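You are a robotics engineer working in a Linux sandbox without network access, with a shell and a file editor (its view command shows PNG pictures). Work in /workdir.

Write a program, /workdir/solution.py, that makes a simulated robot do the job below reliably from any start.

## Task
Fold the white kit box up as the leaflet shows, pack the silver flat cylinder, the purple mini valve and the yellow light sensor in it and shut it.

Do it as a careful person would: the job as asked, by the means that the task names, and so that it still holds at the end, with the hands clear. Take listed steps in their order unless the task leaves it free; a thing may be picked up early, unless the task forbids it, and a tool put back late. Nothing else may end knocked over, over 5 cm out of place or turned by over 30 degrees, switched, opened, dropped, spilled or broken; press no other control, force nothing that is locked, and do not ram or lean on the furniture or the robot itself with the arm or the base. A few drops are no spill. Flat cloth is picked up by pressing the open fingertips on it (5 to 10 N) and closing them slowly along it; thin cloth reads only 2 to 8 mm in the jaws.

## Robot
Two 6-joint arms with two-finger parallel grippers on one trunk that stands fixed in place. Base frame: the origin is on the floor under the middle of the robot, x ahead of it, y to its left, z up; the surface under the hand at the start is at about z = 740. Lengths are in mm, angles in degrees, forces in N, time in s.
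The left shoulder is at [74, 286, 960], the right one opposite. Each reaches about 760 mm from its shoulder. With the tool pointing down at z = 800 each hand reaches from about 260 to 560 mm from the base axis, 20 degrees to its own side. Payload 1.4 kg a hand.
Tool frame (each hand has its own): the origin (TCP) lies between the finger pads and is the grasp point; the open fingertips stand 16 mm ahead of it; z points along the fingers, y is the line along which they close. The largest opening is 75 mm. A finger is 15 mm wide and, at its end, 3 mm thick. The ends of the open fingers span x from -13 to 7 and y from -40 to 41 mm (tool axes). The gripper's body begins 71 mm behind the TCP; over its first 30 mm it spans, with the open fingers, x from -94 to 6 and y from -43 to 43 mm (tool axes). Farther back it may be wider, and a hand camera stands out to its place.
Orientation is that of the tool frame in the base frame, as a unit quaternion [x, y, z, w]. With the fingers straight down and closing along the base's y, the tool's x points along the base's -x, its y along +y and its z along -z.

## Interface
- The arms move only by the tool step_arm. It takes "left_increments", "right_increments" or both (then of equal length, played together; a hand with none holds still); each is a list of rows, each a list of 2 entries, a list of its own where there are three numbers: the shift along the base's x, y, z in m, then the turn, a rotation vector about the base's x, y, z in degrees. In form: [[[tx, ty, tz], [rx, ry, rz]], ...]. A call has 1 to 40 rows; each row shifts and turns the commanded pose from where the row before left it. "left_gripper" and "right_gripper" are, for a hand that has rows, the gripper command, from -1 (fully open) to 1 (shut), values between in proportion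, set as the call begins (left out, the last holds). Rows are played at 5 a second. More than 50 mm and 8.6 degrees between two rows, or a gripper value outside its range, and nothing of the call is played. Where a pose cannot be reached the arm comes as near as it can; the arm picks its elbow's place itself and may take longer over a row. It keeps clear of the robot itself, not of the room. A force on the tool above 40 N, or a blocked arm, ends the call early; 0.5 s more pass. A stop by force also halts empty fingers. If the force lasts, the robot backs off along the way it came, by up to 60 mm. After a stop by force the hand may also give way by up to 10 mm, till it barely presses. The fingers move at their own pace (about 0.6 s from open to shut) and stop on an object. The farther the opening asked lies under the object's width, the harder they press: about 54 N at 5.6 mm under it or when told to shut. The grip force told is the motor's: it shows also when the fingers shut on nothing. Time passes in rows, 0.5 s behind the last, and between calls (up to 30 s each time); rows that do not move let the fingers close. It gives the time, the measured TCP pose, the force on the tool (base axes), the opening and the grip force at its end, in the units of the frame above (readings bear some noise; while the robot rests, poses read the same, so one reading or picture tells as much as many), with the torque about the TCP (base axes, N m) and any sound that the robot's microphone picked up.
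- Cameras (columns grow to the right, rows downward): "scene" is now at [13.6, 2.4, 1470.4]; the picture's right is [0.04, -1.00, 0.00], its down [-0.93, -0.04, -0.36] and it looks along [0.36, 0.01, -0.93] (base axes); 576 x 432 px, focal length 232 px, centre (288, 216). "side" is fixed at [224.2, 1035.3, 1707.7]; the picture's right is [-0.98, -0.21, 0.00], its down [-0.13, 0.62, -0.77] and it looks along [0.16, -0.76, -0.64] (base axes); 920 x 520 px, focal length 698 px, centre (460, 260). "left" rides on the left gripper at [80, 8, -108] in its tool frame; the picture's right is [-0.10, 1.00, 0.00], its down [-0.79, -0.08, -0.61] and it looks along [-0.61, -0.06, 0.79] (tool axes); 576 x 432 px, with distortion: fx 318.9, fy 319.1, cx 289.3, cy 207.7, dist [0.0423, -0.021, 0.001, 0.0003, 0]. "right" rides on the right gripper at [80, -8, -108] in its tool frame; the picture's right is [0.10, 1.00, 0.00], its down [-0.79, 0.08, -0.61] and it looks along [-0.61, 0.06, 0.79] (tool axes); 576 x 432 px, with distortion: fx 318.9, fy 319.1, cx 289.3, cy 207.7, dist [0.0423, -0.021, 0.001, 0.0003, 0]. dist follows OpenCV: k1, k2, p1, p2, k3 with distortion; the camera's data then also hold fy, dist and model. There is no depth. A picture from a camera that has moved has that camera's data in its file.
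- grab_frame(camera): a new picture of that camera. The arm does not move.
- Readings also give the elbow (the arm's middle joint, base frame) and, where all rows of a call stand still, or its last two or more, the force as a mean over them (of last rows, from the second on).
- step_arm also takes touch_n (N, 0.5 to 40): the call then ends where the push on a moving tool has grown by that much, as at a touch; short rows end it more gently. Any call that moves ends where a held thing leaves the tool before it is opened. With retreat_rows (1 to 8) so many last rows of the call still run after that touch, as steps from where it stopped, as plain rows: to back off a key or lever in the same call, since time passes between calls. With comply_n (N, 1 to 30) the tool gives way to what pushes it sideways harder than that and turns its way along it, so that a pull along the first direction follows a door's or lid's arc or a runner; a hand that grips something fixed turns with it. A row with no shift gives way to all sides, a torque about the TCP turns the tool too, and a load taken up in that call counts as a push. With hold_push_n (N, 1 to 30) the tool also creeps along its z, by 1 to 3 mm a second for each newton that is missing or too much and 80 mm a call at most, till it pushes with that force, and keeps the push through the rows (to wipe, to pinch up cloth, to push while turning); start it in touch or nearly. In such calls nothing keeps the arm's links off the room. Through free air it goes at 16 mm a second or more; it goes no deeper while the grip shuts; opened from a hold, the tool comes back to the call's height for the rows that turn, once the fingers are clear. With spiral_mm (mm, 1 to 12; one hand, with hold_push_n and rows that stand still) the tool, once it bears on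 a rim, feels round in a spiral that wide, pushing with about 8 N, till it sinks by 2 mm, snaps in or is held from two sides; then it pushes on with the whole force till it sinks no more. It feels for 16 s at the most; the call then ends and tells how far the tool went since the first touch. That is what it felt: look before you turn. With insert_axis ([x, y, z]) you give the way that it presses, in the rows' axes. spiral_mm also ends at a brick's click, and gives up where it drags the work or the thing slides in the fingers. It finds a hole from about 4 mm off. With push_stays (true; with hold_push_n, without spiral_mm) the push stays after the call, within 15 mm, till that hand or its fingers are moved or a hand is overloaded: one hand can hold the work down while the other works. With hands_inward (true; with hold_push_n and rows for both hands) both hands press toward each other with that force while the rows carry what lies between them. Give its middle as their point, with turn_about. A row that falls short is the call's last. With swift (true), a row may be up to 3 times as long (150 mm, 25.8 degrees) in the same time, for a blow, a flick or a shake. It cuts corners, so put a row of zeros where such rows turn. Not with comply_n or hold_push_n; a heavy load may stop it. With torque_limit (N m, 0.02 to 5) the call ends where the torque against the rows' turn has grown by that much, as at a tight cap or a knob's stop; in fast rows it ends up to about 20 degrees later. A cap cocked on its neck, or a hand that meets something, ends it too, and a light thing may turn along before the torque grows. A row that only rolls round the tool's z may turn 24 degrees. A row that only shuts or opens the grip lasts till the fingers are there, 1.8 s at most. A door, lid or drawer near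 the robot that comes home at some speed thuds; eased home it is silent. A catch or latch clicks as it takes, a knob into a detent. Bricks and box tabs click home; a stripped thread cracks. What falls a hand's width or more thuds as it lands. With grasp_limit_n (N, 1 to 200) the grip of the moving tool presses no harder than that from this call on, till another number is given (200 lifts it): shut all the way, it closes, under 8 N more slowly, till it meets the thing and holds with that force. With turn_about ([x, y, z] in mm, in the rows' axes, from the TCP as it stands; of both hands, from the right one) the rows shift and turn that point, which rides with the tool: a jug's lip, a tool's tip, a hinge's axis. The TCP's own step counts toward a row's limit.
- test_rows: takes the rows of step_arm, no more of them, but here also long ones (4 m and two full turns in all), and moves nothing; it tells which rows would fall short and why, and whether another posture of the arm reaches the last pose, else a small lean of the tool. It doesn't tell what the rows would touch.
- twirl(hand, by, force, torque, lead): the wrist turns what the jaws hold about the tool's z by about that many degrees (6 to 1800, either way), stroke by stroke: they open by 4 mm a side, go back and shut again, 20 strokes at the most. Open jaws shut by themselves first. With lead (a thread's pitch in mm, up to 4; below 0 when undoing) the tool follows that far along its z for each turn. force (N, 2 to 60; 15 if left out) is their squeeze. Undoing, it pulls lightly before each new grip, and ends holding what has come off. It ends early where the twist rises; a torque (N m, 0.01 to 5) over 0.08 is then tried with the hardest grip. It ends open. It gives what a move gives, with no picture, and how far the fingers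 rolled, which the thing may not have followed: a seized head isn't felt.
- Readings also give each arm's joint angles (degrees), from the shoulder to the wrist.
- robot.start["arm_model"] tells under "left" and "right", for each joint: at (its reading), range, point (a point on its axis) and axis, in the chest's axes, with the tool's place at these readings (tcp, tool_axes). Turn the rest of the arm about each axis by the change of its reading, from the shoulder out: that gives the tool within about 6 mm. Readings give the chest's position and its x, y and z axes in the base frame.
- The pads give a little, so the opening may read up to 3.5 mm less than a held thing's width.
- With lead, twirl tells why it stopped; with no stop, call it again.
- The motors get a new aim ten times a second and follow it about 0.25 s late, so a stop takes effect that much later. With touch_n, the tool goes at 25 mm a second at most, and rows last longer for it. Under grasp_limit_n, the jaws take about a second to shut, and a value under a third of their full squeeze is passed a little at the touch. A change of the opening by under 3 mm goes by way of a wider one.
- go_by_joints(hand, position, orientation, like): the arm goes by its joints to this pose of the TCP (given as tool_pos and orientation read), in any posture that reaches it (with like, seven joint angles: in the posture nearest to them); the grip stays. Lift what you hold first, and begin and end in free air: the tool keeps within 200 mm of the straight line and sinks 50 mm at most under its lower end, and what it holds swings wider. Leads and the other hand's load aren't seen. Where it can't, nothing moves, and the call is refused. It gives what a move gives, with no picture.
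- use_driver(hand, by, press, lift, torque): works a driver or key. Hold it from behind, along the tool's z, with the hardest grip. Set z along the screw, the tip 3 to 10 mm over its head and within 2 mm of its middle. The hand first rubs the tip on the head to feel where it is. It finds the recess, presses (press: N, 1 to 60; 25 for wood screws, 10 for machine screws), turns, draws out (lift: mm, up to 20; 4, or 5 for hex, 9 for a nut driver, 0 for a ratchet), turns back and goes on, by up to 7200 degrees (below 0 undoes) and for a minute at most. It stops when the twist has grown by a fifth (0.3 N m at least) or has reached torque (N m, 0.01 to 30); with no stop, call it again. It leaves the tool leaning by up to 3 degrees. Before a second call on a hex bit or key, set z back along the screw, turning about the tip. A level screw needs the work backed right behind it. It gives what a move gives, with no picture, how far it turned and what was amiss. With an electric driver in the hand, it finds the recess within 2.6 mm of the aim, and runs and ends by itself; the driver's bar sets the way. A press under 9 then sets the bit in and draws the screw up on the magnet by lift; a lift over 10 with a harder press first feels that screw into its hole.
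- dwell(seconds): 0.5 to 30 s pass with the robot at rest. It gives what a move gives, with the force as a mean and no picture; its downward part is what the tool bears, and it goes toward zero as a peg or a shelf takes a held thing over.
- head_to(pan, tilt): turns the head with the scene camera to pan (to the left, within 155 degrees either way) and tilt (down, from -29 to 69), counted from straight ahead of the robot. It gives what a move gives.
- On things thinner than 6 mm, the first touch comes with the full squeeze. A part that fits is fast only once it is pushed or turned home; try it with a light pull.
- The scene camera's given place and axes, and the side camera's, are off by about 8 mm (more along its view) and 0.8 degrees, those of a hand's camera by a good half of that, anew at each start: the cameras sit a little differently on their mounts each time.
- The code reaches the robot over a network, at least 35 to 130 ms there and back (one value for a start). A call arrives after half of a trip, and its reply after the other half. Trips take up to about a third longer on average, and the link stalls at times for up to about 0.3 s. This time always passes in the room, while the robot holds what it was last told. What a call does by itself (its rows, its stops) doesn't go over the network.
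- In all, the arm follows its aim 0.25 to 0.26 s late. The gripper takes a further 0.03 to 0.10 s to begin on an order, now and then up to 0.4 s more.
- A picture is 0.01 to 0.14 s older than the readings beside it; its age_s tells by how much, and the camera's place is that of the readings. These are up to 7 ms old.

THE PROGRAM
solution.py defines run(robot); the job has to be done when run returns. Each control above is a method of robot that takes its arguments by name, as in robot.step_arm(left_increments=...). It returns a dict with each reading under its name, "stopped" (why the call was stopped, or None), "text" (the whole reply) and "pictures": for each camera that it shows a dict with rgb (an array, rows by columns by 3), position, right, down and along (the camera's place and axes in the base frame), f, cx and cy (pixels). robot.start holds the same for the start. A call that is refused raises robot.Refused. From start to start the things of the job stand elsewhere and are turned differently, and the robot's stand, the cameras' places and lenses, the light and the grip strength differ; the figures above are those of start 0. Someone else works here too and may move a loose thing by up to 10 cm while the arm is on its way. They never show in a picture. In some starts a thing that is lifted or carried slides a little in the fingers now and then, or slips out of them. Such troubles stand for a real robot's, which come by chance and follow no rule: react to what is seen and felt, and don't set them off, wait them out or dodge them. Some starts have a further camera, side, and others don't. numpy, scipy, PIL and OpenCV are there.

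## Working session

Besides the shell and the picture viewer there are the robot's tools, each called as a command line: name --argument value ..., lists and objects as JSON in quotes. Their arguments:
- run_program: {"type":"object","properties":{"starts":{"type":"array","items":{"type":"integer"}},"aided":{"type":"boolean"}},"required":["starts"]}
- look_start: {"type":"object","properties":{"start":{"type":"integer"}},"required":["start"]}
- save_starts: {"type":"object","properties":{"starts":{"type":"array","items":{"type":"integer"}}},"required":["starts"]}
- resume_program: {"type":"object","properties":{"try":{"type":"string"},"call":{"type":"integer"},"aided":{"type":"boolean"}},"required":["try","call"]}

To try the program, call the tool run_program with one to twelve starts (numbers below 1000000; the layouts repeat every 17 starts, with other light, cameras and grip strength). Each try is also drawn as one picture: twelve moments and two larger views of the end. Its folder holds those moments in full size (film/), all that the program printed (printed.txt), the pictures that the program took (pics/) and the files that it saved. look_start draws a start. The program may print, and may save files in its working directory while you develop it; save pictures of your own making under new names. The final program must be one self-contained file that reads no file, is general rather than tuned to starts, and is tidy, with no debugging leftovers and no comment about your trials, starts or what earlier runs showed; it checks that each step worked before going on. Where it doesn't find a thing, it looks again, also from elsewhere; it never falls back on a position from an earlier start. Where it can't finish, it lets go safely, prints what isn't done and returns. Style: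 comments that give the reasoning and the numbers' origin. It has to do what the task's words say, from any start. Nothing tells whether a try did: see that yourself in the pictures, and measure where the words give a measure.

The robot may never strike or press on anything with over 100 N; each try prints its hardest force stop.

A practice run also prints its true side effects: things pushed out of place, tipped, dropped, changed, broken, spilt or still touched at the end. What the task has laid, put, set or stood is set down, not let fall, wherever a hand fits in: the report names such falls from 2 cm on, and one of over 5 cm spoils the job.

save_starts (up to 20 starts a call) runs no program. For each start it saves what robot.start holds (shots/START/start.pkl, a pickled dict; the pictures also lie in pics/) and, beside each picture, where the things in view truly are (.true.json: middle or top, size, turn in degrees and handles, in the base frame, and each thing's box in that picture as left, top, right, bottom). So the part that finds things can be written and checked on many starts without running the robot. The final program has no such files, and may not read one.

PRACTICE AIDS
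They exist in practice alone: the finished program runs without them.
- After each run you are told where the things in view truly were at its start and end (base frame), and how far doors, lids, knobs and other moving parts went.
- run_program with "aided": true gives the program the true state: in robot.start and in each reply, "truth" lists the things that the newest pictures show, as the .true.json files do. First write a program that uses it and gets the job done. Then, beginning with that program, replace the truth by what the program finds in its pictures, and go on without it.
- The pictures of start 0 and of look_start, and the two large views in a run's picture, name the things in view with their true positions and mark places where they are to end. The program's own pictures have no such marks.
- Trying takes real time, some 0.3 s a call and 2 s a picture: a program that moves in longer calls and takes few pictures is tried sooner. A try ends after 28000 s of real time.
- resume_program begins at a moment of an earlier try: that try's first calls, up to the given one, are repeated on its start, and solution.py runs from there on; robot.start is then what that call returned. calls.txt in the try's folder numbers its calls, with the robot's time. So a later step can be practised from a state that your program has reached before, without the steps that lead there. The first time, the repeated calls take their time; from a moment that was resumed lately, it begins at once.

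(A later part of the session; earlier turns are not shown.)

```bash
cd /workdir; sed -n 1,330p src/7_fold.py
```

```text
# ---------------------------------------------------------------------------------------------
# Folding
# ---------------------------------------------------------------------------------------------
# Way points are in the box's axes; the hinges' and edges' numbers are those of make_panels().
# Angles to fold to follow from how this card springs back: folded to 40, 90 or 150 degrees it
# comes to rest at about 13, 45 or 80, and 15 s of holding add another 9.

def polar(angle):
    """Along and across a panel that has risen by angle about a hinge along v."""
    return np.array([cos(angle), 0, sin(angle)]), np.array([-sin(angle), 0, cos(angle)])


def inner_wall(angles, r=48.1):
    """The point r along the inner wall at these angles of front, top and inner, with the wall's
    direction and its normal."""
    total = np.cumsum(angles)
    ways = np.c_[0 * total, -cos(total), sin(total)]
    return np.array([-10, -81.5, 1.5]) + [48, 6.9, r] @ ways, ways[2], np.cross(ways[2], [1, 0, 0])


class Job(Packer):
    """Each step returns whether it is seen to have worked, and may be called again if not."""

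    def expect(self, angles):
        self.box = self.box.bent(angles)

    def overhangs(self):
        return self.box.p[0] - 140 < self.table.edge - 2

    def over_side(self, s, v, guesses):
        """Bring the right hand's outer finger over a side's edge, look, and return its axes.

        The hand leans outward a little so that the inner finger stays off the card, and toward
        the lid so that its wrist stays clear of the other arm.
        """
        R = rot_y(8 if s > 0 else -6) @ tool(90, 20)
        self.rig.arms['right'].use([4, -s * 28, TIP + 1])
        self.travel('right', self.at([149 * s, v, 85], R), 56, 85)
        self.look('right', *[{named('side', s): angle} for angle in guesses])
        return R

    def loosen_side(self, s):
        """Break the side's crease, so that its edge stands off the table.

        A fingertip can't lift the short, stiff side while it lies flat. So the left hand pins the
        side, and the right one lifts the whole blank by its opposite edge, a lever five times as long.
        """
        rig, name, M = self.rig, named('side', s), np.array([-s, 1, 1])
        self.pin('left', 107 * s, 5, tool(-70 if s > 0 else -90, 30), 16)
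        R = self.over_side(-s, -20, [self.box.angle[named('side', -s)]])
        offset = ZERO

        def to(p, force=ZERO):
            return self.at(M * p + offset, R, M * force)

        def arc(angle, press, lift):
            along, across = polar(angle)
            return to([-91.5, -20, 0] + 231.5 * along, lift * across - press * along)

        rig.move('right', to([150, -20, 22]))
        rig.settle('right')
        # A flat edge is only caught with the fingertip pressed on the table beside it.
        down = -UP * (self.box.angle[named('side', -s)] < 6)
        rig.move('right', to([148, -20, 2] + 3 * down), to([148, -20, 2] + 2 * down, 4 * down), step=5)
        rig.move('right', to([139, -20, 2] + 2 * down, [-3, 0, 0] + 3 * down),
                 to([139, -20, 2] + 2 * down, [-6, 0, 0] + 2 * down), step=4)
        offset = np.clip(self.where('right') - M * [140, -20, 0], -6, 6) * [1, 1, 0]
        rig.move('right', arc(2, 6, 0.4), arc(5, 6, 1), step=5)
        rig.move('right', *[arc(a, 6, 1.5) for a in np.linspace(10, 40, 5)], step=12)
        rig.move('right', *[arc(a, 4, 0) for a in np.linspace(32, 10, 4)], arc(7, 2, 0), step=20)
        offset = ZERO
        rig.move('right', to([152, -20, 25]), to([150, -20, 85]), to([120, -130, 110]))
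        self.rise('left', 80)
        self.travel('left', self.at([0, 160, 110], tool(-80, 30)))
        self.over_side(s, -45, (0, 14))
        self.travel('right', self.at([0, -150, 110], R))
        return self.box.angle[name] > 6

    def loosen_overhang(self):
        """Where the near side overhangs the table, a slanting pad gets under its edge."""
        rig = self.rig
        self.pin('left', -15, 45, rot_x(-30) @ DOWN, 22)
        self.over_side(-1, -45, [self.box.angle['side-']])
        # Wide open and leaning as far as the plate allows, the inner finger stays off the floor.
        rig.arms['right'].use([2, 37.5, TIP - 8])
        R = rot_y(-9) @ tool(90, 5)

        def edge(angle, press, lift, short=0):
            along, across = (way * [-1, 1, 1] for way in polar(angle))
            return self.at([-91.5, -45, 0] + (48.5 + short) * along, R, lift * across - press * along)

        rig.move('right', self.at([-148, -45, 30], R), gap=75, wait=2)
        rig.settle('right')
        rig.move('right', edge(0, 0, 0, 8), step=6)
        rig.move('right', edge(0, 1, 0), edge(0, 6, 0), step=4)
        rig.move('right', edge(8, 6, 2), edge(16, 6, 3.5), edge(30, 5, 4), edge(45, 3, 4.5), step=4)
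        rig.move('right', edge(30, 2, 2), edge(16, 0, 0), edge(16, 0, 0, 8), step=6)
        self.over_side(-1, -45, (0, 14))
        return self.box.angle['side-'] > 6

    def fold_side(self, s):
        """The pad carries the edge up, then pushes the wall in as far as the ears' roots allow."""
        rig, name, M = self.rig, named('side', s), np.array([s, 1, 1])
        self.pin('left', -15, 45, rot_x(-30) @ DOWN, 22)
        upright = self.over_side(s, -45, [self.box.angle[name]])
        start = self.box.angle[name]

        def to(p, force=ZERO, lean=0):
            return self.at(M * p, rot_y(s * lean) @ upright, M * force)

        def edge(angle, press, lift):
            along, across = polar(angle)
            return to([91.5, -45, -6.5] + 48.5 * along - 1.5 * across, lift * across - press * along)

        def face(angle, r, push, lean=0):
            along, across = polar(angle)
            return to([91.5, -45, 1.5] + r * along - 1.5 * across, push * across, lean)

        rig.move('right', to([149, -45, 22]))
        rig.settle('right')
        if start < 25:
            rig.move('right', to([148, -45, 1]), step=5)
            rig.move('right', to([138, -45, 1], [-1, 0, 0]), to([138, -45, 2], [-5, 0, 0]), step=4)
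            rig.move('right', edge(20, 4, 2), step=6)
        rise = [edge(*each) for each in ((32, 3, 4), (45, 2, 4.5), (60, 1, 4.5), (75, 0, 4.5), (90, 0, 4.2))]
        rig.move('right', *rise[int(np.clip((start - 25) / 15, 0, 4)):], step=6)
        rig.move('right', face(110, 39, 4), face(130, 38, 4.5, 5), face(145, 38, 9, 8), step=6)
        rig.dwell(20)
        rig.move('right', face(120, 42, 2, 5), face(95, 42, 0), face(70, 46, 0), step=10)
        self.rise('right', 85)
        # The ears' roots bear on the flat walls in the overfold and are left splayed out.
        self.expect({named(ear, s): -12 for ear in ('front ear', 'back ear')})
        return self.look('right', {name: 87}, {name: 65}, {name: 40}, {name: start})[name] > 80

    def fold_ear(self, hand, s):
        """Pinch the ear and wind it in with the wrist; a push would only tip the soft side over."""
        rig, t = self.rig, SIDE[hand]
        name, side, M = named('back ear' if t > 0 else 'front ear', s), named('side', s), np.array([s, t, 1])
        if self.pins.get(OTHER[hand]) != (-30, -106 * t):
            self.rise(OTHER[hand], 100)
            self.travel(hand, self.at([-30, 190 * t, 125], tool(-30 * t, 10)), height=100)
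        self.pin(OTHER[hand], -30, -106 * t, rot_x(25 * t) @ DOWN, 15)
        rig.arms[hand].use([0, 0, TIP])

        def to(angle, z=35, wrist=None):
            def along(a):
                return M * [-sin(a), cos(a), 0]
            hinge = M * [91.5 + 40 * cos(self.box.angle[side]), 78.3, z]
            # High over the far ear the hand has to lean to be in reach.
            R = tool(heading(-s * along(angle if wrist is None else wrist)), max(z - 60, 0) / 3 * (s > 0))
            return self.at(hinge + (42 if s > 0 else 36) * along(angle), R)

        # The wrist's roll doesn't span the whole fold, so it may start askew and draw the ear round.
        start = self.box.angle[name]
        wrist = next((a for a in np.arange(start, start + 70, 3)
                      if joint_room(hand, *to(start, 95, a)[:2]) > 10), start + 70)
        self.travel(hand, to(start, 95, wrist), 36)
        start = self.look(hand, {name: start, side: self.box.angle[side]})[name]
        rig.move(hand, to(start, 62, wrist))
        rig.settle(hand)
        rig.move(hand, to(start, 35, wrist), step=10)
        if self.where(hand)[2] > 44:
            raise Setback(f'a finger has landed on the {name}')
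        rig.pinch(hand, to(wrist), 20)
        rig.move(hand, *[to(a) for a in np.linspace(wrist, 155, 13)[1:]], turn=7)
        rig.dwell(14)
        rig.move(hand, *[to(a) for a in np.linspace(155, 90, 6)[1:]], turn=7)
        rig.open(hand, 36)
        rig.move(hand, to(90, 60), to(90, 95))
        # An ear short of square would stand in the way of its wall.
        return self.look(hand, *[{name: a, side: self.box.angle[side]} for a in (90, 72, 45, start)])[name] > 84

    def pin_for_front(self):
        if self.pins.get('left') != (0, 62):
            self.rise('left', 100)
            self.travel('right', self.at([0, -190, 130], rot_x(30) @ DOWN), height=100)
        self.pin('left', 0, 62, tool(-90, 34), 22)

    def loosen_front(self):
        """Lift the inner wall's free end by friction, so that the front wall stays off the table."""
        rig, R, offset = self.rig, rot_x(45) @ DOWN, ZERO
        self.pin_for_front()
        rig.arms['right'].use([1, -10, TIP])

        def to(v, z, force=ZERO):
            return self.at([-10, v, z], R, force)

        def arc(angle, press, lift):
            p, along, across = inner_wall([angle, 0, 0])
            return self.at(p + offset, R, lift * across - press * along)

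        self.travel('right', to(-195, 90), 20)
        self.look('right')
        rig.move('right', to(-195, 22))
        rig.settle('right')
        rig.move('right', to(-194, 1), to(-194, 2, -4 * UP), step=5)
        rig.move('right', to(-184, 2, [0, 3, -3]), to(-184, 2, [0, 8, -2]), step=4)
        offset = np.clip(self.where('right') - [-10, -184.5, 0], -6, 6) * [1, 1, 0]
        rig.move('right', arc(4, 8, 0.5), arc(10, 8, 1.5), step=5)
        rig.move('right', arc(20, 8, 2), arc(30, 7, 2), arc(45, 6, 2), step=8)
        rig.move('right', arc(35, 3, 1), arc(22, 1, 0), step=10)
        rig.move('right', to(-198, 35), to(-195, 90))
        return self.look('right', {'front': 14}, {'front': 0})['front'] > 7

    def raise_front(self):
        """With a finger under it, bring the front wall up against the ears and bend its top over."""
        rig, start = self.rig, self.box.angle['front']
        self.pin_for_front()
        rig.arms['right'].use([1, -10, TIP])

        def edge(angles, lean, push, short=0):
            p, _, across = inner_wall(angles)
            R = rot_x(lean) @ DOWN
            return self.at(p - 1.5 * across + R @ [0, -short, 11], R, push * across)

        def face(angles, push):
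            p, _, across = inner_wall(angles, 37)
            return self.at(p - 1.5 * across, rot_x(10) @ DOWN, push * across)

        self.travel('right', self.at([-10, -198, 35 + start], rot_x(45) @ DOWN), 20, 60)
        rig.move('right', edge([start, 0, 0], 40, 0, 8), step=8)
        rig.move('right', edge([start, 0, 0], 40, 0), edge([30, 6, 6], 32, 2), edge([45, 7, 7], 25, 2),
                 edge([60, 7, 7], 18, 2), edge([75, 7, 7], 10, 2), face([90, 7, 7], 2.2), step=8)
        rig.move('right', face([90, 20, 14], 3.5), face([90, 35, 25], 4), face([90, 50, 40], 4.5), step=6)
        rig.dwell(5)
        rig.move('right', face([90, 35, 25], 2), face([80, 25, 20], 1), face([60, 20, 15], 0),
                 face([40, 15, 10], 0), step=12)
        self.rise('right', 115)
        return self.look_at_front()['front'] > 35

    def look_at_front(self):
        self.rig.arms['right'].use([0, 0, TIP])
        self.travel('right', self.at([-10, -165, 130], rot_x(15) @ DOWN), 55, 115)
        return self.look('right', *[dict(zip(('front', 'top', 'inner'), angles)) for angles in (
            (14, 0, 0), (35, 10, 8), (52, 24, 18), (62, 36, 34), (68, 45, 55), (90, 76, 103))])

    def roll_front(self):
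        """Roll the inner wall over the ears, and push its tabs into the floor's slots."""
        rig, arm = self.rig, self.rig.arms['right']
        self.pin_for_front()
        start = [self.box.angle[name] for name in ('front', 'top', 'inner')]

        def face(angles, lean, push, short=0, up=0):
            p, _, across = inner_wall(angles, 37)
            return self.at(p - (1.5 + short + 5 * abs(across[1])) * across + up * UP,
                           rot_x(lean) @ DOWN, push * across)

        if start[2] < 80:
            # The inner finger lays the inner wall level; the outer one comes down outside the front.
            arm.use([1, 27.5, TIP])
            self.travel('right', face(start, 10, 0, 12, 35), 55, 115)
            rig.move('right', face(start, 10, 0, 10))
            rig.move('right', face(start, 10, 0), face([72, 30, 22], 10, 1), face([90, 36, 28], 8, 2), step=8)
            rig.move('right', face([90, 45, 35], 4, 3.5), face([90, 55, 45], 0, 4.5), step=6)
            # The jaws narrow as they sink, which wipes the inner wall down and back.
            for gap, z, push in ((44, 35, 5), (30, 20, 9), (30, 10, 7)):
                arm.use([1, -gap / 2, TIP])
                rig.move('right', self.at([-10, -85, z], DOWN, -push * UP), gap=gap, step=4, wait=2,
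                         grasp_limit_n=200)
            arm.use([1, -5, TIP])
            rig.pinch('right', self.at([-10, -85, 10], DOWN, -UP), 40, step=4)
            rig.open('right', 30, self.at([-10, -88, 12]))
            arm.use([1, 0, TIP])
        else:
            arm.use([1, 0, TIP])
            self.travel('right', self.at([-10, -78, 85]), 30)
        # The tabs now stand on their slots' rims. A light pinch lets the wall slide down into them.
        self.expect({'front': 90, 'top': 82, 'inner': 98})
        for squeeze in (12, 20):
            rig.move('right', self.at([-10, -80, 24]), gap=20)
            rig.settle('right')
            if rig.pinch('right', self.at([-10, -80, 24]), squeeze) < 5:
                break
            rig.move('right', self.at([-10, -80, 14], DOWN, -squeeze * UP), step=4)
            rig.move('right', arm.tip())
            if rig.clicks >= 2:
                break
        rig.open('right', 24)
        self.rise('right', 100)
        if rig.clicks < 2:
            self.look_at_front()
        return rig.clicks >= 2

    def shift_tray(self):
        """Slide the tray by its front wall to where the left hand reaches both of the lid's wings."""
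        rig = self.rig
        if self.lies_at(self.lid_place, 9):
            return True
        self.travel('left', self.at([0, 250, 130], rot_x(-45) @ DOWN), height=100)
        rig.arms['right'].use([1, 0, TIP])
        self.travel('right', self.at([-10, -78, 85]), 30)
        self.look('right')
        rig.move('right', self.at([-10, -78, 26]))
        if rig.pinch('right', self.at([-10, -78, 26]), 25) < 5:
            raise Setback('the jaws missed the front wall')
        self.box = Box(*self.lid_place, self.box.angle)
        rig.move('right', self.at([-10, -78, 26]), step=12, turn=3)
        rig.settle('right')
        rig.open('right', 30)
        rig.move('right', self.at([-10, -78, 85]))
        self.look('right')
        return self.lies_at(self.lid_place, 9)

    def pin_for_lid(self):
        self.pin('right', 0, -15, tool(90, 35), 20)

    def look_at_lid(self, *guesses):
        """The scene camera sees the whole lid, of which the working hand sees only an edge."""
        return self.look('scene', *[{**{name: self.box.angle[name] for name in ('back', 'lid', 'flap')},
                                     **guess} for guess in guesses or [{}]])

    def loosen_lid(self):
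        """Lift the flap's free end by friction, so that it stays off the table."""
        rig, R, offset = self.rig, rot_x(-45) @ DOWN, ZERO
        self.pin_for_lid()
        rig.arms['left'].use([1, 12, TIP])

        def to(v, z, force=ZERO):
            return self.at([30, v, z] + offset, R, force)

        def arc(angle, press, lift):
            along, across = (way[[1, 0, 2]] for way in polar(angle))
            # The long strip bows as it rises, which shortens its chord.
            _, v, z = [0, 81.5, 1.5] + (242 - angle**2 / 250) * along
            return to(v, z, lift * across - press * along)

        self.travel('left', to(335, 90), 24)
        self.look('left')
        rig.move('left', to(335, 22))
        rig.settle('left')
```

```bash
cd /workdir; sed -n 330,630p src/7_fold.py
```

```text
        rig.settle('left')
        rig.move('left', to(331, 1), to(331, 2, -2 * UP), step=5)
        rig.move('left', to(323, 2, [0, -1, -1.5]), to(323, 2, [0, -3, -1.5]), to(323, 2, [0, -5, -1]), step=2)
        offset = np.clip(self.where('left') - [30, 323.5, 0], -6, 6) * [1, 1, 0]
        rig.move('left', arc(2, 5, 0.5), arc(5, 4.5, 1), step=5)
        rig.move('left', arc(12, 4, 1), arc(22, 3.5, 1), arc(32, 3.5, 1), step=12)
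        rig.move('left', arc(22, 3, 0.5), arc(12, 2, 0), step=15)
        offset = ZERO
        rig.move('left', to(350, 45), to(345, 100))
        self.look('left', {'lid': 9}, {'lid': 0})
        return self.flap_height() > 15

    def flap_height(self):
        return self.box.spot('flap', [0, 323.5, 0])[0][2] - TABLE

    def raise_lid(self):
        """Take the flap between the fingers and bring the back wall up square with the lid on it."""
        rig, arm = self.rig, self.rig.arms['left']
        self.pin_for_lid()
        arm.use([1, 20, TIP])
        start = np.array([self.box.angle[name] for name in ('back', 'lid', 'flap')])

        def on_flap(angles, v, w=0):
            return self.box.bent(dict(zip(('back', 'lid', 'flap'), angles))).spot('flap', [25, v, w])

        def under(angles, short=0):
            R = self.box.R @ rot_x(-50) @ DOWN
            return on_flap(angles, 323.5, -1.5)[0] + 17 * R[:, 2] + short * self.box.R[:, 1], R

        def held(*angles, short=0, pull=0):
            p, R = on_flap(angles, 303.5 + short)
            return p, R @ END_ON, pull * R[:, 1]

        self.travel('left', under(start, 40), 40, 60)
        rig.move('left', under(start), step=10)
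        rig.move('left', *[under(start + t * ([20, 22, 0] - start)) for t in (0.33, 0.67, 1)], step=12)
        arm.use([0, 0, TIP])
        rig.pinch('left', held(20, 22, 0), 40, step=4)
        # A slight pull keeps the strip taut, so that it is the back wall's crease that gives.
        rig.move('left', held(35, 18, -8, pull=2), held(50, 18, -15, pull=2), step=12)
        rig.move('left', *[held(*angles, pull=2) for angles in (
            (60, 18, -22), (70, 18, -30), (80, 19, -38), (91, 22, -48))], step=15)
        rig.move('left', held(80, 20, -38), held(70, 18, -30), held(55, 16, -24), held(42, 14, -18), step=20)
        rig.open('left', 30)
        rig.move('left', held(42, 14, -18, short=60))
        return self.look_at_lid(*[{'back': back, 'lid': 11, 'flap': -17 * (back > 10)}
                                  for back in (42, 35, 28, 20, 0)])['back'] > 22

    def fold_wing(self, s):
        """Pinch the wing from its outer end and wind it in with the wrist, like an ear."""
        rig, name = self.rig, named('wing', s)
        self.pin_for_lid()
        rig.arms['left'].use([0, 0, TIP])

        def to(angle, short=0, wrist=None):
            p = self.box.bent({name: angle}).spot(name, [119 * s, 251.7 + short, 0])[0]
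            R = self.box.bent({name: angle if wrist is None else wrist}).spot(name, ZERO)[1]
            return p, R @ END_ON @ rot_z(90 - 90 * s)

        # Square on the near wing, the gripper's body would meet the robot's plate.
        start = self.box.angle[name]
        wrist = next((a for a in np.arange(max(start, 45 * (s < 0)), start + 60, 3)
                      if joint_room('left', *to(start, 45, a)) > 6), start + 60)
        p, R = to(start, 55, wrist)
        self.travel('left', (p + [40, 0, 50], R), 44, 150)
        rig.move('left', (p, R), to(start, 25, wrist))
        rig.settle('left')
        rig.move('left', to(start, 0, wrist), step=10)
        rig.pinch('left', to(wrist), 40)
        rig.move('left', *[to(a) for a in np.linspace(wrist, 152, 13)[1:]], turn=7)
        rig.dwell(20)
        rig.move('left', *[to(a) for a in np.linspace(152, 90, 6)[1:]], turn=7)
        rig.open('left', 25)
        rig.move('left', to(90, 110))
        # Only a square wing finds its way in between the sides.
        return self.look_at_lid(*[{name: a} for a in (90, 70, 45, start)])[name] > 78

    def fold_flap(self):
        """Fold the flap only a little past square: its spring is what will keep the lid shut."""
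        rig = self.rig
        self.pin_for_lid()
        rig.arms['left'].use([0, 0, TIP])
        start, back = self.box.angle['flap'], self.box.angle['back']

        def to(flap, back, short=0):
            p, R = self.box.bent({'flap': flap, 'back': back}).spot('flap', [-10, 303.5 + short, 0])
            return p, R @ rot_z(18) @ END_ON    # askew, to keep the wrist within its range

        self.travel('left', to(start, back, 55), 44, 150)
        rig.move('left', to(start, back, 35))
        rig.settle('left')
        rig.move('left', to(start, back), step=10)
        rig.pinch('left', to(start, back), 40)
        # The lid is let down meanwhile, or the hand would end up over the other one.
        rig.move('left', *[to(a, np.interp(a, [30, 98], [back, 12]))
                           for a in np.linspace(start, 98, 12)[1:]], turn=7)
        rig.dwell(5)
        rig.move('left', *[to(*each) for each in np.linspace([98, 12], [55, 28], 5)[1:]], turn=7)
        rig.open('left', 30)
        rig.move('left', to(55, 28, 45))
        self.park('left')
        return self.look_at_lid(*[{'back': b, 'flap': f} for b, f in (
            (28, 52), (22, 52), (34, 52), (28, 25), (back, start))])['flap'] > 35

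    def push_lid(self):
        """Push the lid over from behind until the wings have entered and the flap hangs over the
        front wall. The right hand holds the front wall down until the flap needs its place."""
        rig = self.rig
        self.park('left')
        self.look_at_lid()
        self.pin('right', -10, -74, rot_y(-15) @ rot_x(42) @ DOWN, 10, 48)
        rig.arms['left'].use([1, 0, TIP])
        start = self.box.angle['back'], self.box.angle['lid']

        def to(back, lid, r, push=0, short=0):
            p, R = self.box.bent({'back': back, 'lid': lid}).spot('lid', [10, 129.6 + r, -3.5 - short])
            pitch = np.interp(back + lid, [35, 60, 115, 152], [8, 20, 40, 50])
            return p, self.box.R @ rot_x(pitch - 90) @ DOWN, push * R[:, 2]

        p, R, _ = to(*start, 110, short=15)
        self.travel('left', (p - 110 * R[:, 2] + 70 * UP, R), 0, 150)
        rig.move('left', (p - 90 * R[:, 2], R), (p, R))
        rig.settle('left')
        way = ((45, 14, 97, 1.3), (55, 16, 90, 1.5), (65, 17, 82, 1.7), (78, 20, 76, 2), (90, 24, 75, 2.3))
        rig.move('left', to(*start, 110), *[to(*each) for each in way if sum(each[:2]) > sum(start)], step=12)
        rig.move('left', to(90, 32, 76, 2.7), to(90, 40, 77, 3), to(90, 48, 78, 3), to(90, 54, 78, 3), step=6)
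        p, R = rig.arms['right'].aim
        self.pins.pop('right')
        rig.move('right', (p, R), (p + self.box.R @ [0, -40, 25], R), (p + self.box.R @ [0, -60, 70], R))
        rig.move('left', to(90, 62, 78, 3), step=5)
        self.expect({'back': 90, 'lid': 62})

    def shut(self):
        """Tuck the flap in behind the front wall and press the lid level."""
        rig, right, left = self.rig, self.rig.arms['right'], self.rig.arms['left']
        self.push_lid()
        offset = ZERO

        def to(v, z, push=0, press=0, lean=0):
            return self.at([0, v, z] + offset, rot_x(lean) @ DOWN, [0, push, -press])

        # The right hand's inner finger takes over the lid, with the outer one before the flap.
        right.use([1, -30, TIP])
        rig.swing('right', to(-105, 160), 60)
        rig.move('right', to(-101, 125, lean=4))
        rig.settle('right')
        rig.move('right', to(-99, 102, 0, 1.3, 4), step=6)
        # The left fingers stand behind the back wall, or the light box would slide off the push.
        p, R = left.aim
        left.use([-5, 0, TIP])
        rig.move('left', left.aim, (p + self.box.R @ [0, 50, 25], R), (self.at([0, 120, 90])[0], R))
        R = tool(-90, 41)
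        rig.swing('left', self.at([0, 120, 50], R), 50)
        for v, z, step in ((96, 16, 25), (88, 11, 4)):
            rig.move('left', self.at([0, v, z], R), step=step)
            rig.settle('left')
        rig.move('left', self.at([0, 88, 7.5], R, -4 * UP), self.at([0, 88, 7.5], R, [0, -2, -15]), step=4)
        offset = np.array([0, np.clip(self.where('left')[1] - 88, -4, 4), 0])
        # The outer pad folds the flap back until it lies flat on it, its edge over the opening.
        rig.move('right', to(-90, 95, 0, 1.3, 4), to(-85, 89, 0.5, 1.4, 4), step=5)
        rig.move('right', to(-78, 87, 4, 2.2, 3), to(-70, 85, 7, 2.8, 2), to(-61, 84, 9, 3.3), step=3)
        # The pads don't slide on card, so hand, flap and lid turn as one about the lid's hinge.
        hinge, (p, R) = self.at([0, 86, 49.5])[0], right.aim
        turn = self.box.R @ rot_x(np.degrees((self.where('right')[2] - 60) / 140)) @ self.box.R.T
        p = np.r_[p[:2], right.tip()[0][2]]
        rig.move('right', (hinge + turn @ (p - hinge), turn @ R, turn @ right.force), step=3, turn=1.5)
        # The flap's edge is inside. The outer finger lets go, and the inner one presses on.
        right.use([1, 30, TIP])
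        p, R = right.tip()
        right.use([1, 37.5, TIP])
        right.aim = (p + 7.5 * R[:, 1], R)
        rig.move('right', (p, R, -2.4 * UP), gap=75, step=2, wait=3)
        R = self.box.R @ rot_x(-3) @ DOWN
        rig.move('right', (p, R, -3 * UP), turn=3)
        for push in (6, 9, 12, 15):
            rig.move('right', (np.r_[p[:2], TABLE + 51], R, -push * UP), step=3)
            if self.where('right')[2] < 52:
                break
        self.rise('right', 120)
        self.rise('left', 120)
        self.expect({'lid': 90, 'flap': 90})
        self.park()
        rig.dwell(5)
        return self.look_at_lid({}, *[dict(zip(('back', 'lid', 'flap'), angles)) for angles in (
            (88, 75, 95), (60, 40, 65), (50, 30, 60), (40, 25, 60))])['lid'] > 84

    def choose_places(self):
        """Where the box is to lie for the tray's folds, and where for the lid's.

        Nearer than x = 368 the hands meet the robot's plate, and beyond 385 the far side is out
        of reach. A fingertip needs 15 mm of table beside the near side, or else none at all. The
        box is turned and moved from there only as far as it takes to keep off the leaflet.
        """
        edge = self.table.edge
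        x = max(368, edge + 155) if edge <= 232 else min(edge + 126, 376)

        def best(places, outermost):
            def merit(place):
                box = Box(*place)
                clear = self.table.clearance(np.array([box.at(p)[0] for p in outermost]))
                return min(clear, 18) - length((place - places[0]) * [0.3, 0.1, 1])
            return max(places, key=merit)

        # The outermost points are the blank's far corners and those of the hands at work there.
        self.work_place = best(np.array(list(product([x], (-65, -80, -95), (0, 2, 4, 6)))),
                               [[128, 261, 0], [128, 180, 0], [140, 120, 0], [165, -15, 10]])
        self.lid_place = best(np.array(list(product((404, 401, 398), [-103], [16]))), [[203, 175, 90]])

    def steps(self):
        """(what is to be done, the step, its arguments, how often it may be tried)"""
        yield 'finding the blank', self.begin, (), 2
        yield 'calibrating the arms', self.calibrate, (self.first_sights,), 3
        self.choose_places()
        yield 'clearing the way', self.clear_the_way, (), 12
        yield 'sliding the blank into reach', self.slide, (self.work_place,), 7
        yield 'calibrating the arms', self.calibrate, (self.working_sights,), 3
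        if self.overhangs():
            yield 'folding the sides up', self.loosen_overhang, (), 3
        else:
            yield 'folding the sides up', self.loosen_side, (-1,), 3
        yield 'folding the sides up', self.loosen_side, (1,), 3
        for s in (1, -1):
            yield 'folding the sides up', self.fold_side, (s,), 3
        for hand, s in (('right', -1), ('right', 1), ('left', 1), ('left', -1)):
            yield 'folding the ears in', self.fold_ear, (hand, s), 3
        yield 'folding the front wall up', self.loosen_front, (), 4
        yield 'folding the front wall up', self.raise_front, (), 3
        yield 'locking the inner wall', self.roll_front, (), 4
        yield 'raising the lid', self.shift_tray, (), 3
        yield 'raising the lid', self.loosen_lid, (), 4
        yield 'raising the lid', self.raise_lid, (), 3
        for s in (1, -1):
            yield 'folding the wings in', self.fold_wing, (s,), 3
        yield 'folding the flap in', self.fold_flap, (), 3
        for name in PARTS:
            yield f'packing the {name}', self.pack, (name,), 8
        yield 'shutting the lid', self.shut, (), 4

    def begin(self):
        self.find_blank()
        if abs(self.box.place[2]) > 90:
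            self.rig.mirror()
            self.head = None
            self.box = None
            self.find_blank()
        return True

    def let_go(self):
        """Free both hands without pulling on the card, and take them away."""
        rig = self.rig
        for arm in rig.arms.values():
            arm.let_rest()
        if self.held:
            hand, _, _, (p, R), gap = self.held
            if abs(rig.arms[hand].gap - gap) < 8:
                self.put(p, R, self.safe_height())
            self.held = None
        for hand, arm in rig.arms.items():
            p, R = arm.aim
            if hand not in self.pins and p[2] < TABLE + self.safe_height():
                rig.open(hand, min(arm.gap + 16, 75))
                back = next((d for d in (55, 35, 15) if joint_room(hand, p - d * R[:, 2], R, arm.point) > 1), 0)
                rig.move(hand, (p - back * R[:, 2], R), step=12)
        self.park()
        rig.anchor()

    def attempt(self, step, arguments, tries):
        upset = False
        for _ in range(tries):
            try:
                if upset:
                    self.let_go()
                    if self.box:
                        self.find_box()
                    upset = False
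                if step(*arguments):
                    return True
            except Setback as setback:
                print(f'Beginning the step anew: {setback}.')
                upset = True
        return False


END_ON = np.array([[-1, 0, 0], [0, 0, -1], [0, -1, 0.0]])   # fingers toward -v, astride the card


def run(robot):
    job = Job(robot)
    for what, *step in job.steps():
        if not job.attempt(*step):
            print(f'Not done: {what}, and all that comes after it.')
            break
    for _ in range(3):
        try:
            return job.let_go()
        except Setback as setback:
            print(f'The hands are not clear yet: {setback}.')
```

```bash
cd /workdir; cat sm; ls runs | tail -8; ls runs/062*; cat ev.py; cat evp.py
```

```text
#!/bin/bash
# sm RUN [from_step]: steps, looks and setbacks of a run, compactly
for d in /workdir/runs/$1*; do echo "== $(basename $d)"; awk -v k=${2:-0} '/^STEP/{on=($2>=k)} on||/^END|^Not|Error/' $d/log.txt | grep -v "^ [0-9]* [a-z_/]*:[0-9]* [lr]\[.*[^]]$\|SIGHT\|^DONE" | python3 -c "
import sys,re
o=''
for l in sys.stdin:
    l=l.rstrip()
    if l.startswith('STEP'): o+='\n'+l[5:].replace(' call ','@').replace(\"'\",'')
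    elif ' LOOK ' in l:
        m=re.match(r' (\d+) LOOK (\w)\w* d \[.*?\] err (\[.*?\]|\?) ?(.*?) ?(\d+/\d+)',l); e=[float(x) for x in m[3].strip('[]').split()] if m[3]!='?' else [0,0,0]
        o+=f' |{m[1]}{m[2]} '+(str([round(x) for x in e]).replace(' ','') if max(map(abs,e[:2]))>3.5 or abs(e[2])>1.5 else '')+m[4]+' '+m[5]
    elif ' PART ' in l:
        m=re.match(r' (\d+) PART \w+ \w+ (\w)\w* (\[.*?\]|None) (.*)',l)
        try: a=[float(x) for x in m[3].strip('[]').split()]; t=eval(m[4]); o+=f' {m[2]}{m[1]}({a[0]-t[0]:.0f},{a[1]-t[1]:.0f},{(a[2]-t[2]+90)%180-90:.0f})'
        except Exception: o+=f' {m[2]}{m[1]}{m[3]}{m[4]}'
    elif l.startswith('FAILED'): o+=' FAILED'
    elif 'heard' in l and 'click' in l: o+=' click'
    else: o+='\n  '+l[:230]
print(o.strip())"; done
057_start11
058_start11
059_start11
060_start11
061_start11
061_start9
062_start11
062_start9
runs/062_start11:
calls.txt
ck_0.pkl
ck_1.pkl
ck_10.pkl
ck_11.pkl
ck_12.pkl
ck_13.pkl
ck_14.pkl
ck_15.pkl
ck_2.pkl
ck_3.pkl
ck_4.pkl
ck_5.pkl
ck_6.pkl
ck_7.pkl
ck_8.pkl
ck_9.pkl
film
film.png
log.pkl
log.txt
pics
printed.txt
solution.py

runs/062_start9:
calls.txt
ck_0.pkl
ck_1.pkl
ck_10.pkl
ck_11.pkl
ck_12.pkl
ck_13.pkl
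ck_14.pkl
ck_15.pkl
ck_16.pkl
ck_17.pkl
ck_18.pkl
ck_19.pkl
ck_2.pkl
ck_20.pkl
ck_21.pkl
ck_22.pkl
ck_23.pkl
ck_24.pkl
ck_3.pkl
ck_4.pkl
ck_5.pkl
ck_6.pkl
ck_7.pkl
ck_8.pkl
ck_9.pkl
film
film.png
log.pkl
log.txt
pics
printed.txt
solution.py
"""ev.py [filter]: replay the logged looks with the present vision; prints the wrong ones"""
from ov import *
from multiprocessing import Pool
exec(open('/workdir/src/4_arm.py').read()); exec(open('/workdir/src/5_bench.py').read())
FRONT=[dict(zip(('front','top','inner'),a)) for a in eval(os.environ.get('FRONT','((13,0,0),(25,45,1),(43,43,1),(55,55,20),(90,80,99))'))]
def grid(hs,e):
    cur=e['box'][1]; G={}
    for k in hs:
        if 'ear' in k: G[k]=range(-12,110,17)
        elif 'side' in k: G[k]=(cur[k],cur[k]-14) if len(hs)>1 else range(0,100,14)
        elif 'wing' in k: G[k]=range(0,100,22)
        elif k=='front': G[k]=(0,14,28,43,60,75,90)
        elif k=='top': G[k]=(0,45,80)
        elif k=='inner': G[k]=(0,25,99)
        elif k=='back': G[k]=(0,12,24,36)
        elif k=='lid': G[k]=(0,10,22)
        elif k=='flap': G[k]=(-18,5,28,52)
    return [dict(zip(G,x)) for x in product(*G.values())]
def cases(runs):
    for run in runs:
        known={}
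        for n,e in load(run).items():
            known.update({k:v for k,v in e['truth'].items() if k in NAMES})
            if 'guesses' in e and 'box' in e['truth']:
                g=e['guesses']; hs={k for x in g for k in x}; g=FRONT if 'inner' in hs else g
                if os.environ.get('GRID') and hs: g=grid(hs,e)
                ang={**e['box'][1],**{k:v for k,v in e['truth'].items() if k in NAMES and k not in hs}}
                yield run,n,e,g,ang,{k:e['truth'].get(k) for k in hs}
def one(c):
    run,n,e,g,ang,true=c; v=view(e); b=Bench.__new__(Bench); b.box=Box(*e['box'][0],ang); b.scene=lambda:v
    class R: picture=staticmethod(lambda cam:v)
    b.rig=R; t=time.time(); fits=[]; real=View.fit
    def fit(s,*a,**k): fits.append(real(s,*a,**k)); return fits[-1]
    v.fit=lambda *a,**k:fit(v,*a,**k)
    try: b.look(e['cam'],*g); note=''
    except Setback: note='SETBACK'
    f=max(fits,key=lambda f:f.support); err=max([abs(f.box.angle[k]-x) for k,x in true.items() if x is not None],default=0); d=f.box.place-e['truth']['box'][:3]
    rivals=[x.support for x in fits if max([abs(x.box.angle[k]-f.box.angle[k]) for k in true],default=0)>12]
    return (99 if 0 else err),d,f.support-max(rivals,default=-99),time.time()-t,f'{run[:3]}_{run[9:]} {n} {e["tag"][:12]} {e["cam"][0]} {d.round()} '+' '.join(f'{k}={f.box.angle[k]:.0f}({x})' for k,x in sorted(true.items()))+f' {len(f.hits)}/{len(f.sought)} s{f.support:.0f} rival {max(rivals,default=-99):.0f} {note}'
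if __name__=='__main__':
    runs=os.environ.get('RUNS','055_start9 061_start9 061_start11 062_start9 062_start11').split(); flt=sys.argv[1] if sys.argv[1:] else ''
    C=[c for c in cases(runs) if flt in c[2]['tag']]
    with Pool(2) as P: out=P.map(one,C)
    for err,d,m,t,s in out:
        if err>float(os.environ.get('TOL',5)) or m<float(os.environ.get('M',-1)) or 'SETBACK' in s or os.environ.get('ALL'): print(s)
    E=np.array([o[0] for o in out]); print(len(E),'looks; err>3:',(E>3).sum(),'>5:',(E>5).sum(),'>12:',(E>12).sum(),'place rms',np.sqrt(np.mean([o[1]**2 for o in out],0)),'s/look',np.mean([o[3] for o in out]).round(2))
"""evp.py: part finder on the saved starts and the logged pictures"""
from ov import *
from multiprocessing import Pool
import json
def cases():
    for st in range(17):
        d=pickle.load(open(f'shots/{st}/start.pkl','rb')); T={t['name']:t for t in (lambda j:j if isinstance(j,list) else j['things'])(json.load(open(glob.glob(f'shots/{st}/pics/*scene*.true.json')[0])))}
        for name in PARTS:
            if name in T: yield f'shot{st}',d['pictures']['scene'],None,name,np.r_[T[name]['centre'][:2],T[name]['yaw']],60
    for run in os.environ.get('RUNS','055_start9 061_start11 062_start9 062_start11').split():
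        for n,e in load(run).items():
            if not any(k in e['tag'] for k in ('pack','clear_the')) or (run=='062_start9' and n>545): continue
            for name in PARTS:
                t=e['truth'].get(name.split()[-1])
                if t and (e['cam']=='scene' or length(view(e).project(np.r_[t[:2],750.])-[288,130])<110): yield f'{run} {n}{e["cam"][0]}',e,1,name,np.array(t[:3],float),750 if e['cam']=='scene' else 110
def one(c):
    tag,e,logged,name,t,reach=c; v=view(e) if logged else View(e); allowed=None; centre=t[:2]+[15,-10]
    if reach==750:
        tb=Table(v,Box(*e['box'][0])); allowed=lambda x,y:tb.inside(x,y)>5; centre=np.array([450.,0])
    p=v.find_part(name,centre,reach,allowed); w=getattr(v,'worth',0)
    if p is None: return tag,name,None,w
    d=(p[:2]-t[:2])@rot_z(t[2])[:2,:2]; return tag,name,np.r_[d,wrap(p[2]-t[2],180)],w
if __name__=='__main__':
    with Pool(2) as Q: out=Q.map(one,list(cases()))
    for name in PARTS:
        for kind in ('shot','s','h'):
            o=[x for x in out if x[1]==name and (kind=='shot')==x[0].startswith('shot') and (kind=='shot' or (kind=='s')==x[0].endswith('s'))]; D=np.array([x[2] for x in o if x[2] is not None])
            print(name[-6:],kind,len(o),'median',np.median(D,0),'sd',D.std(0),'worth min/med','%.2f %.2f'%(min(x[3] for x in o if x[2] is not None),np.median([x[3] for x in o])),*[f'[{x[0]} {x[2]}]' for x in o if x[2] is None or length(x[2][:2])>32 or abs(x[2][2])>22])
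```

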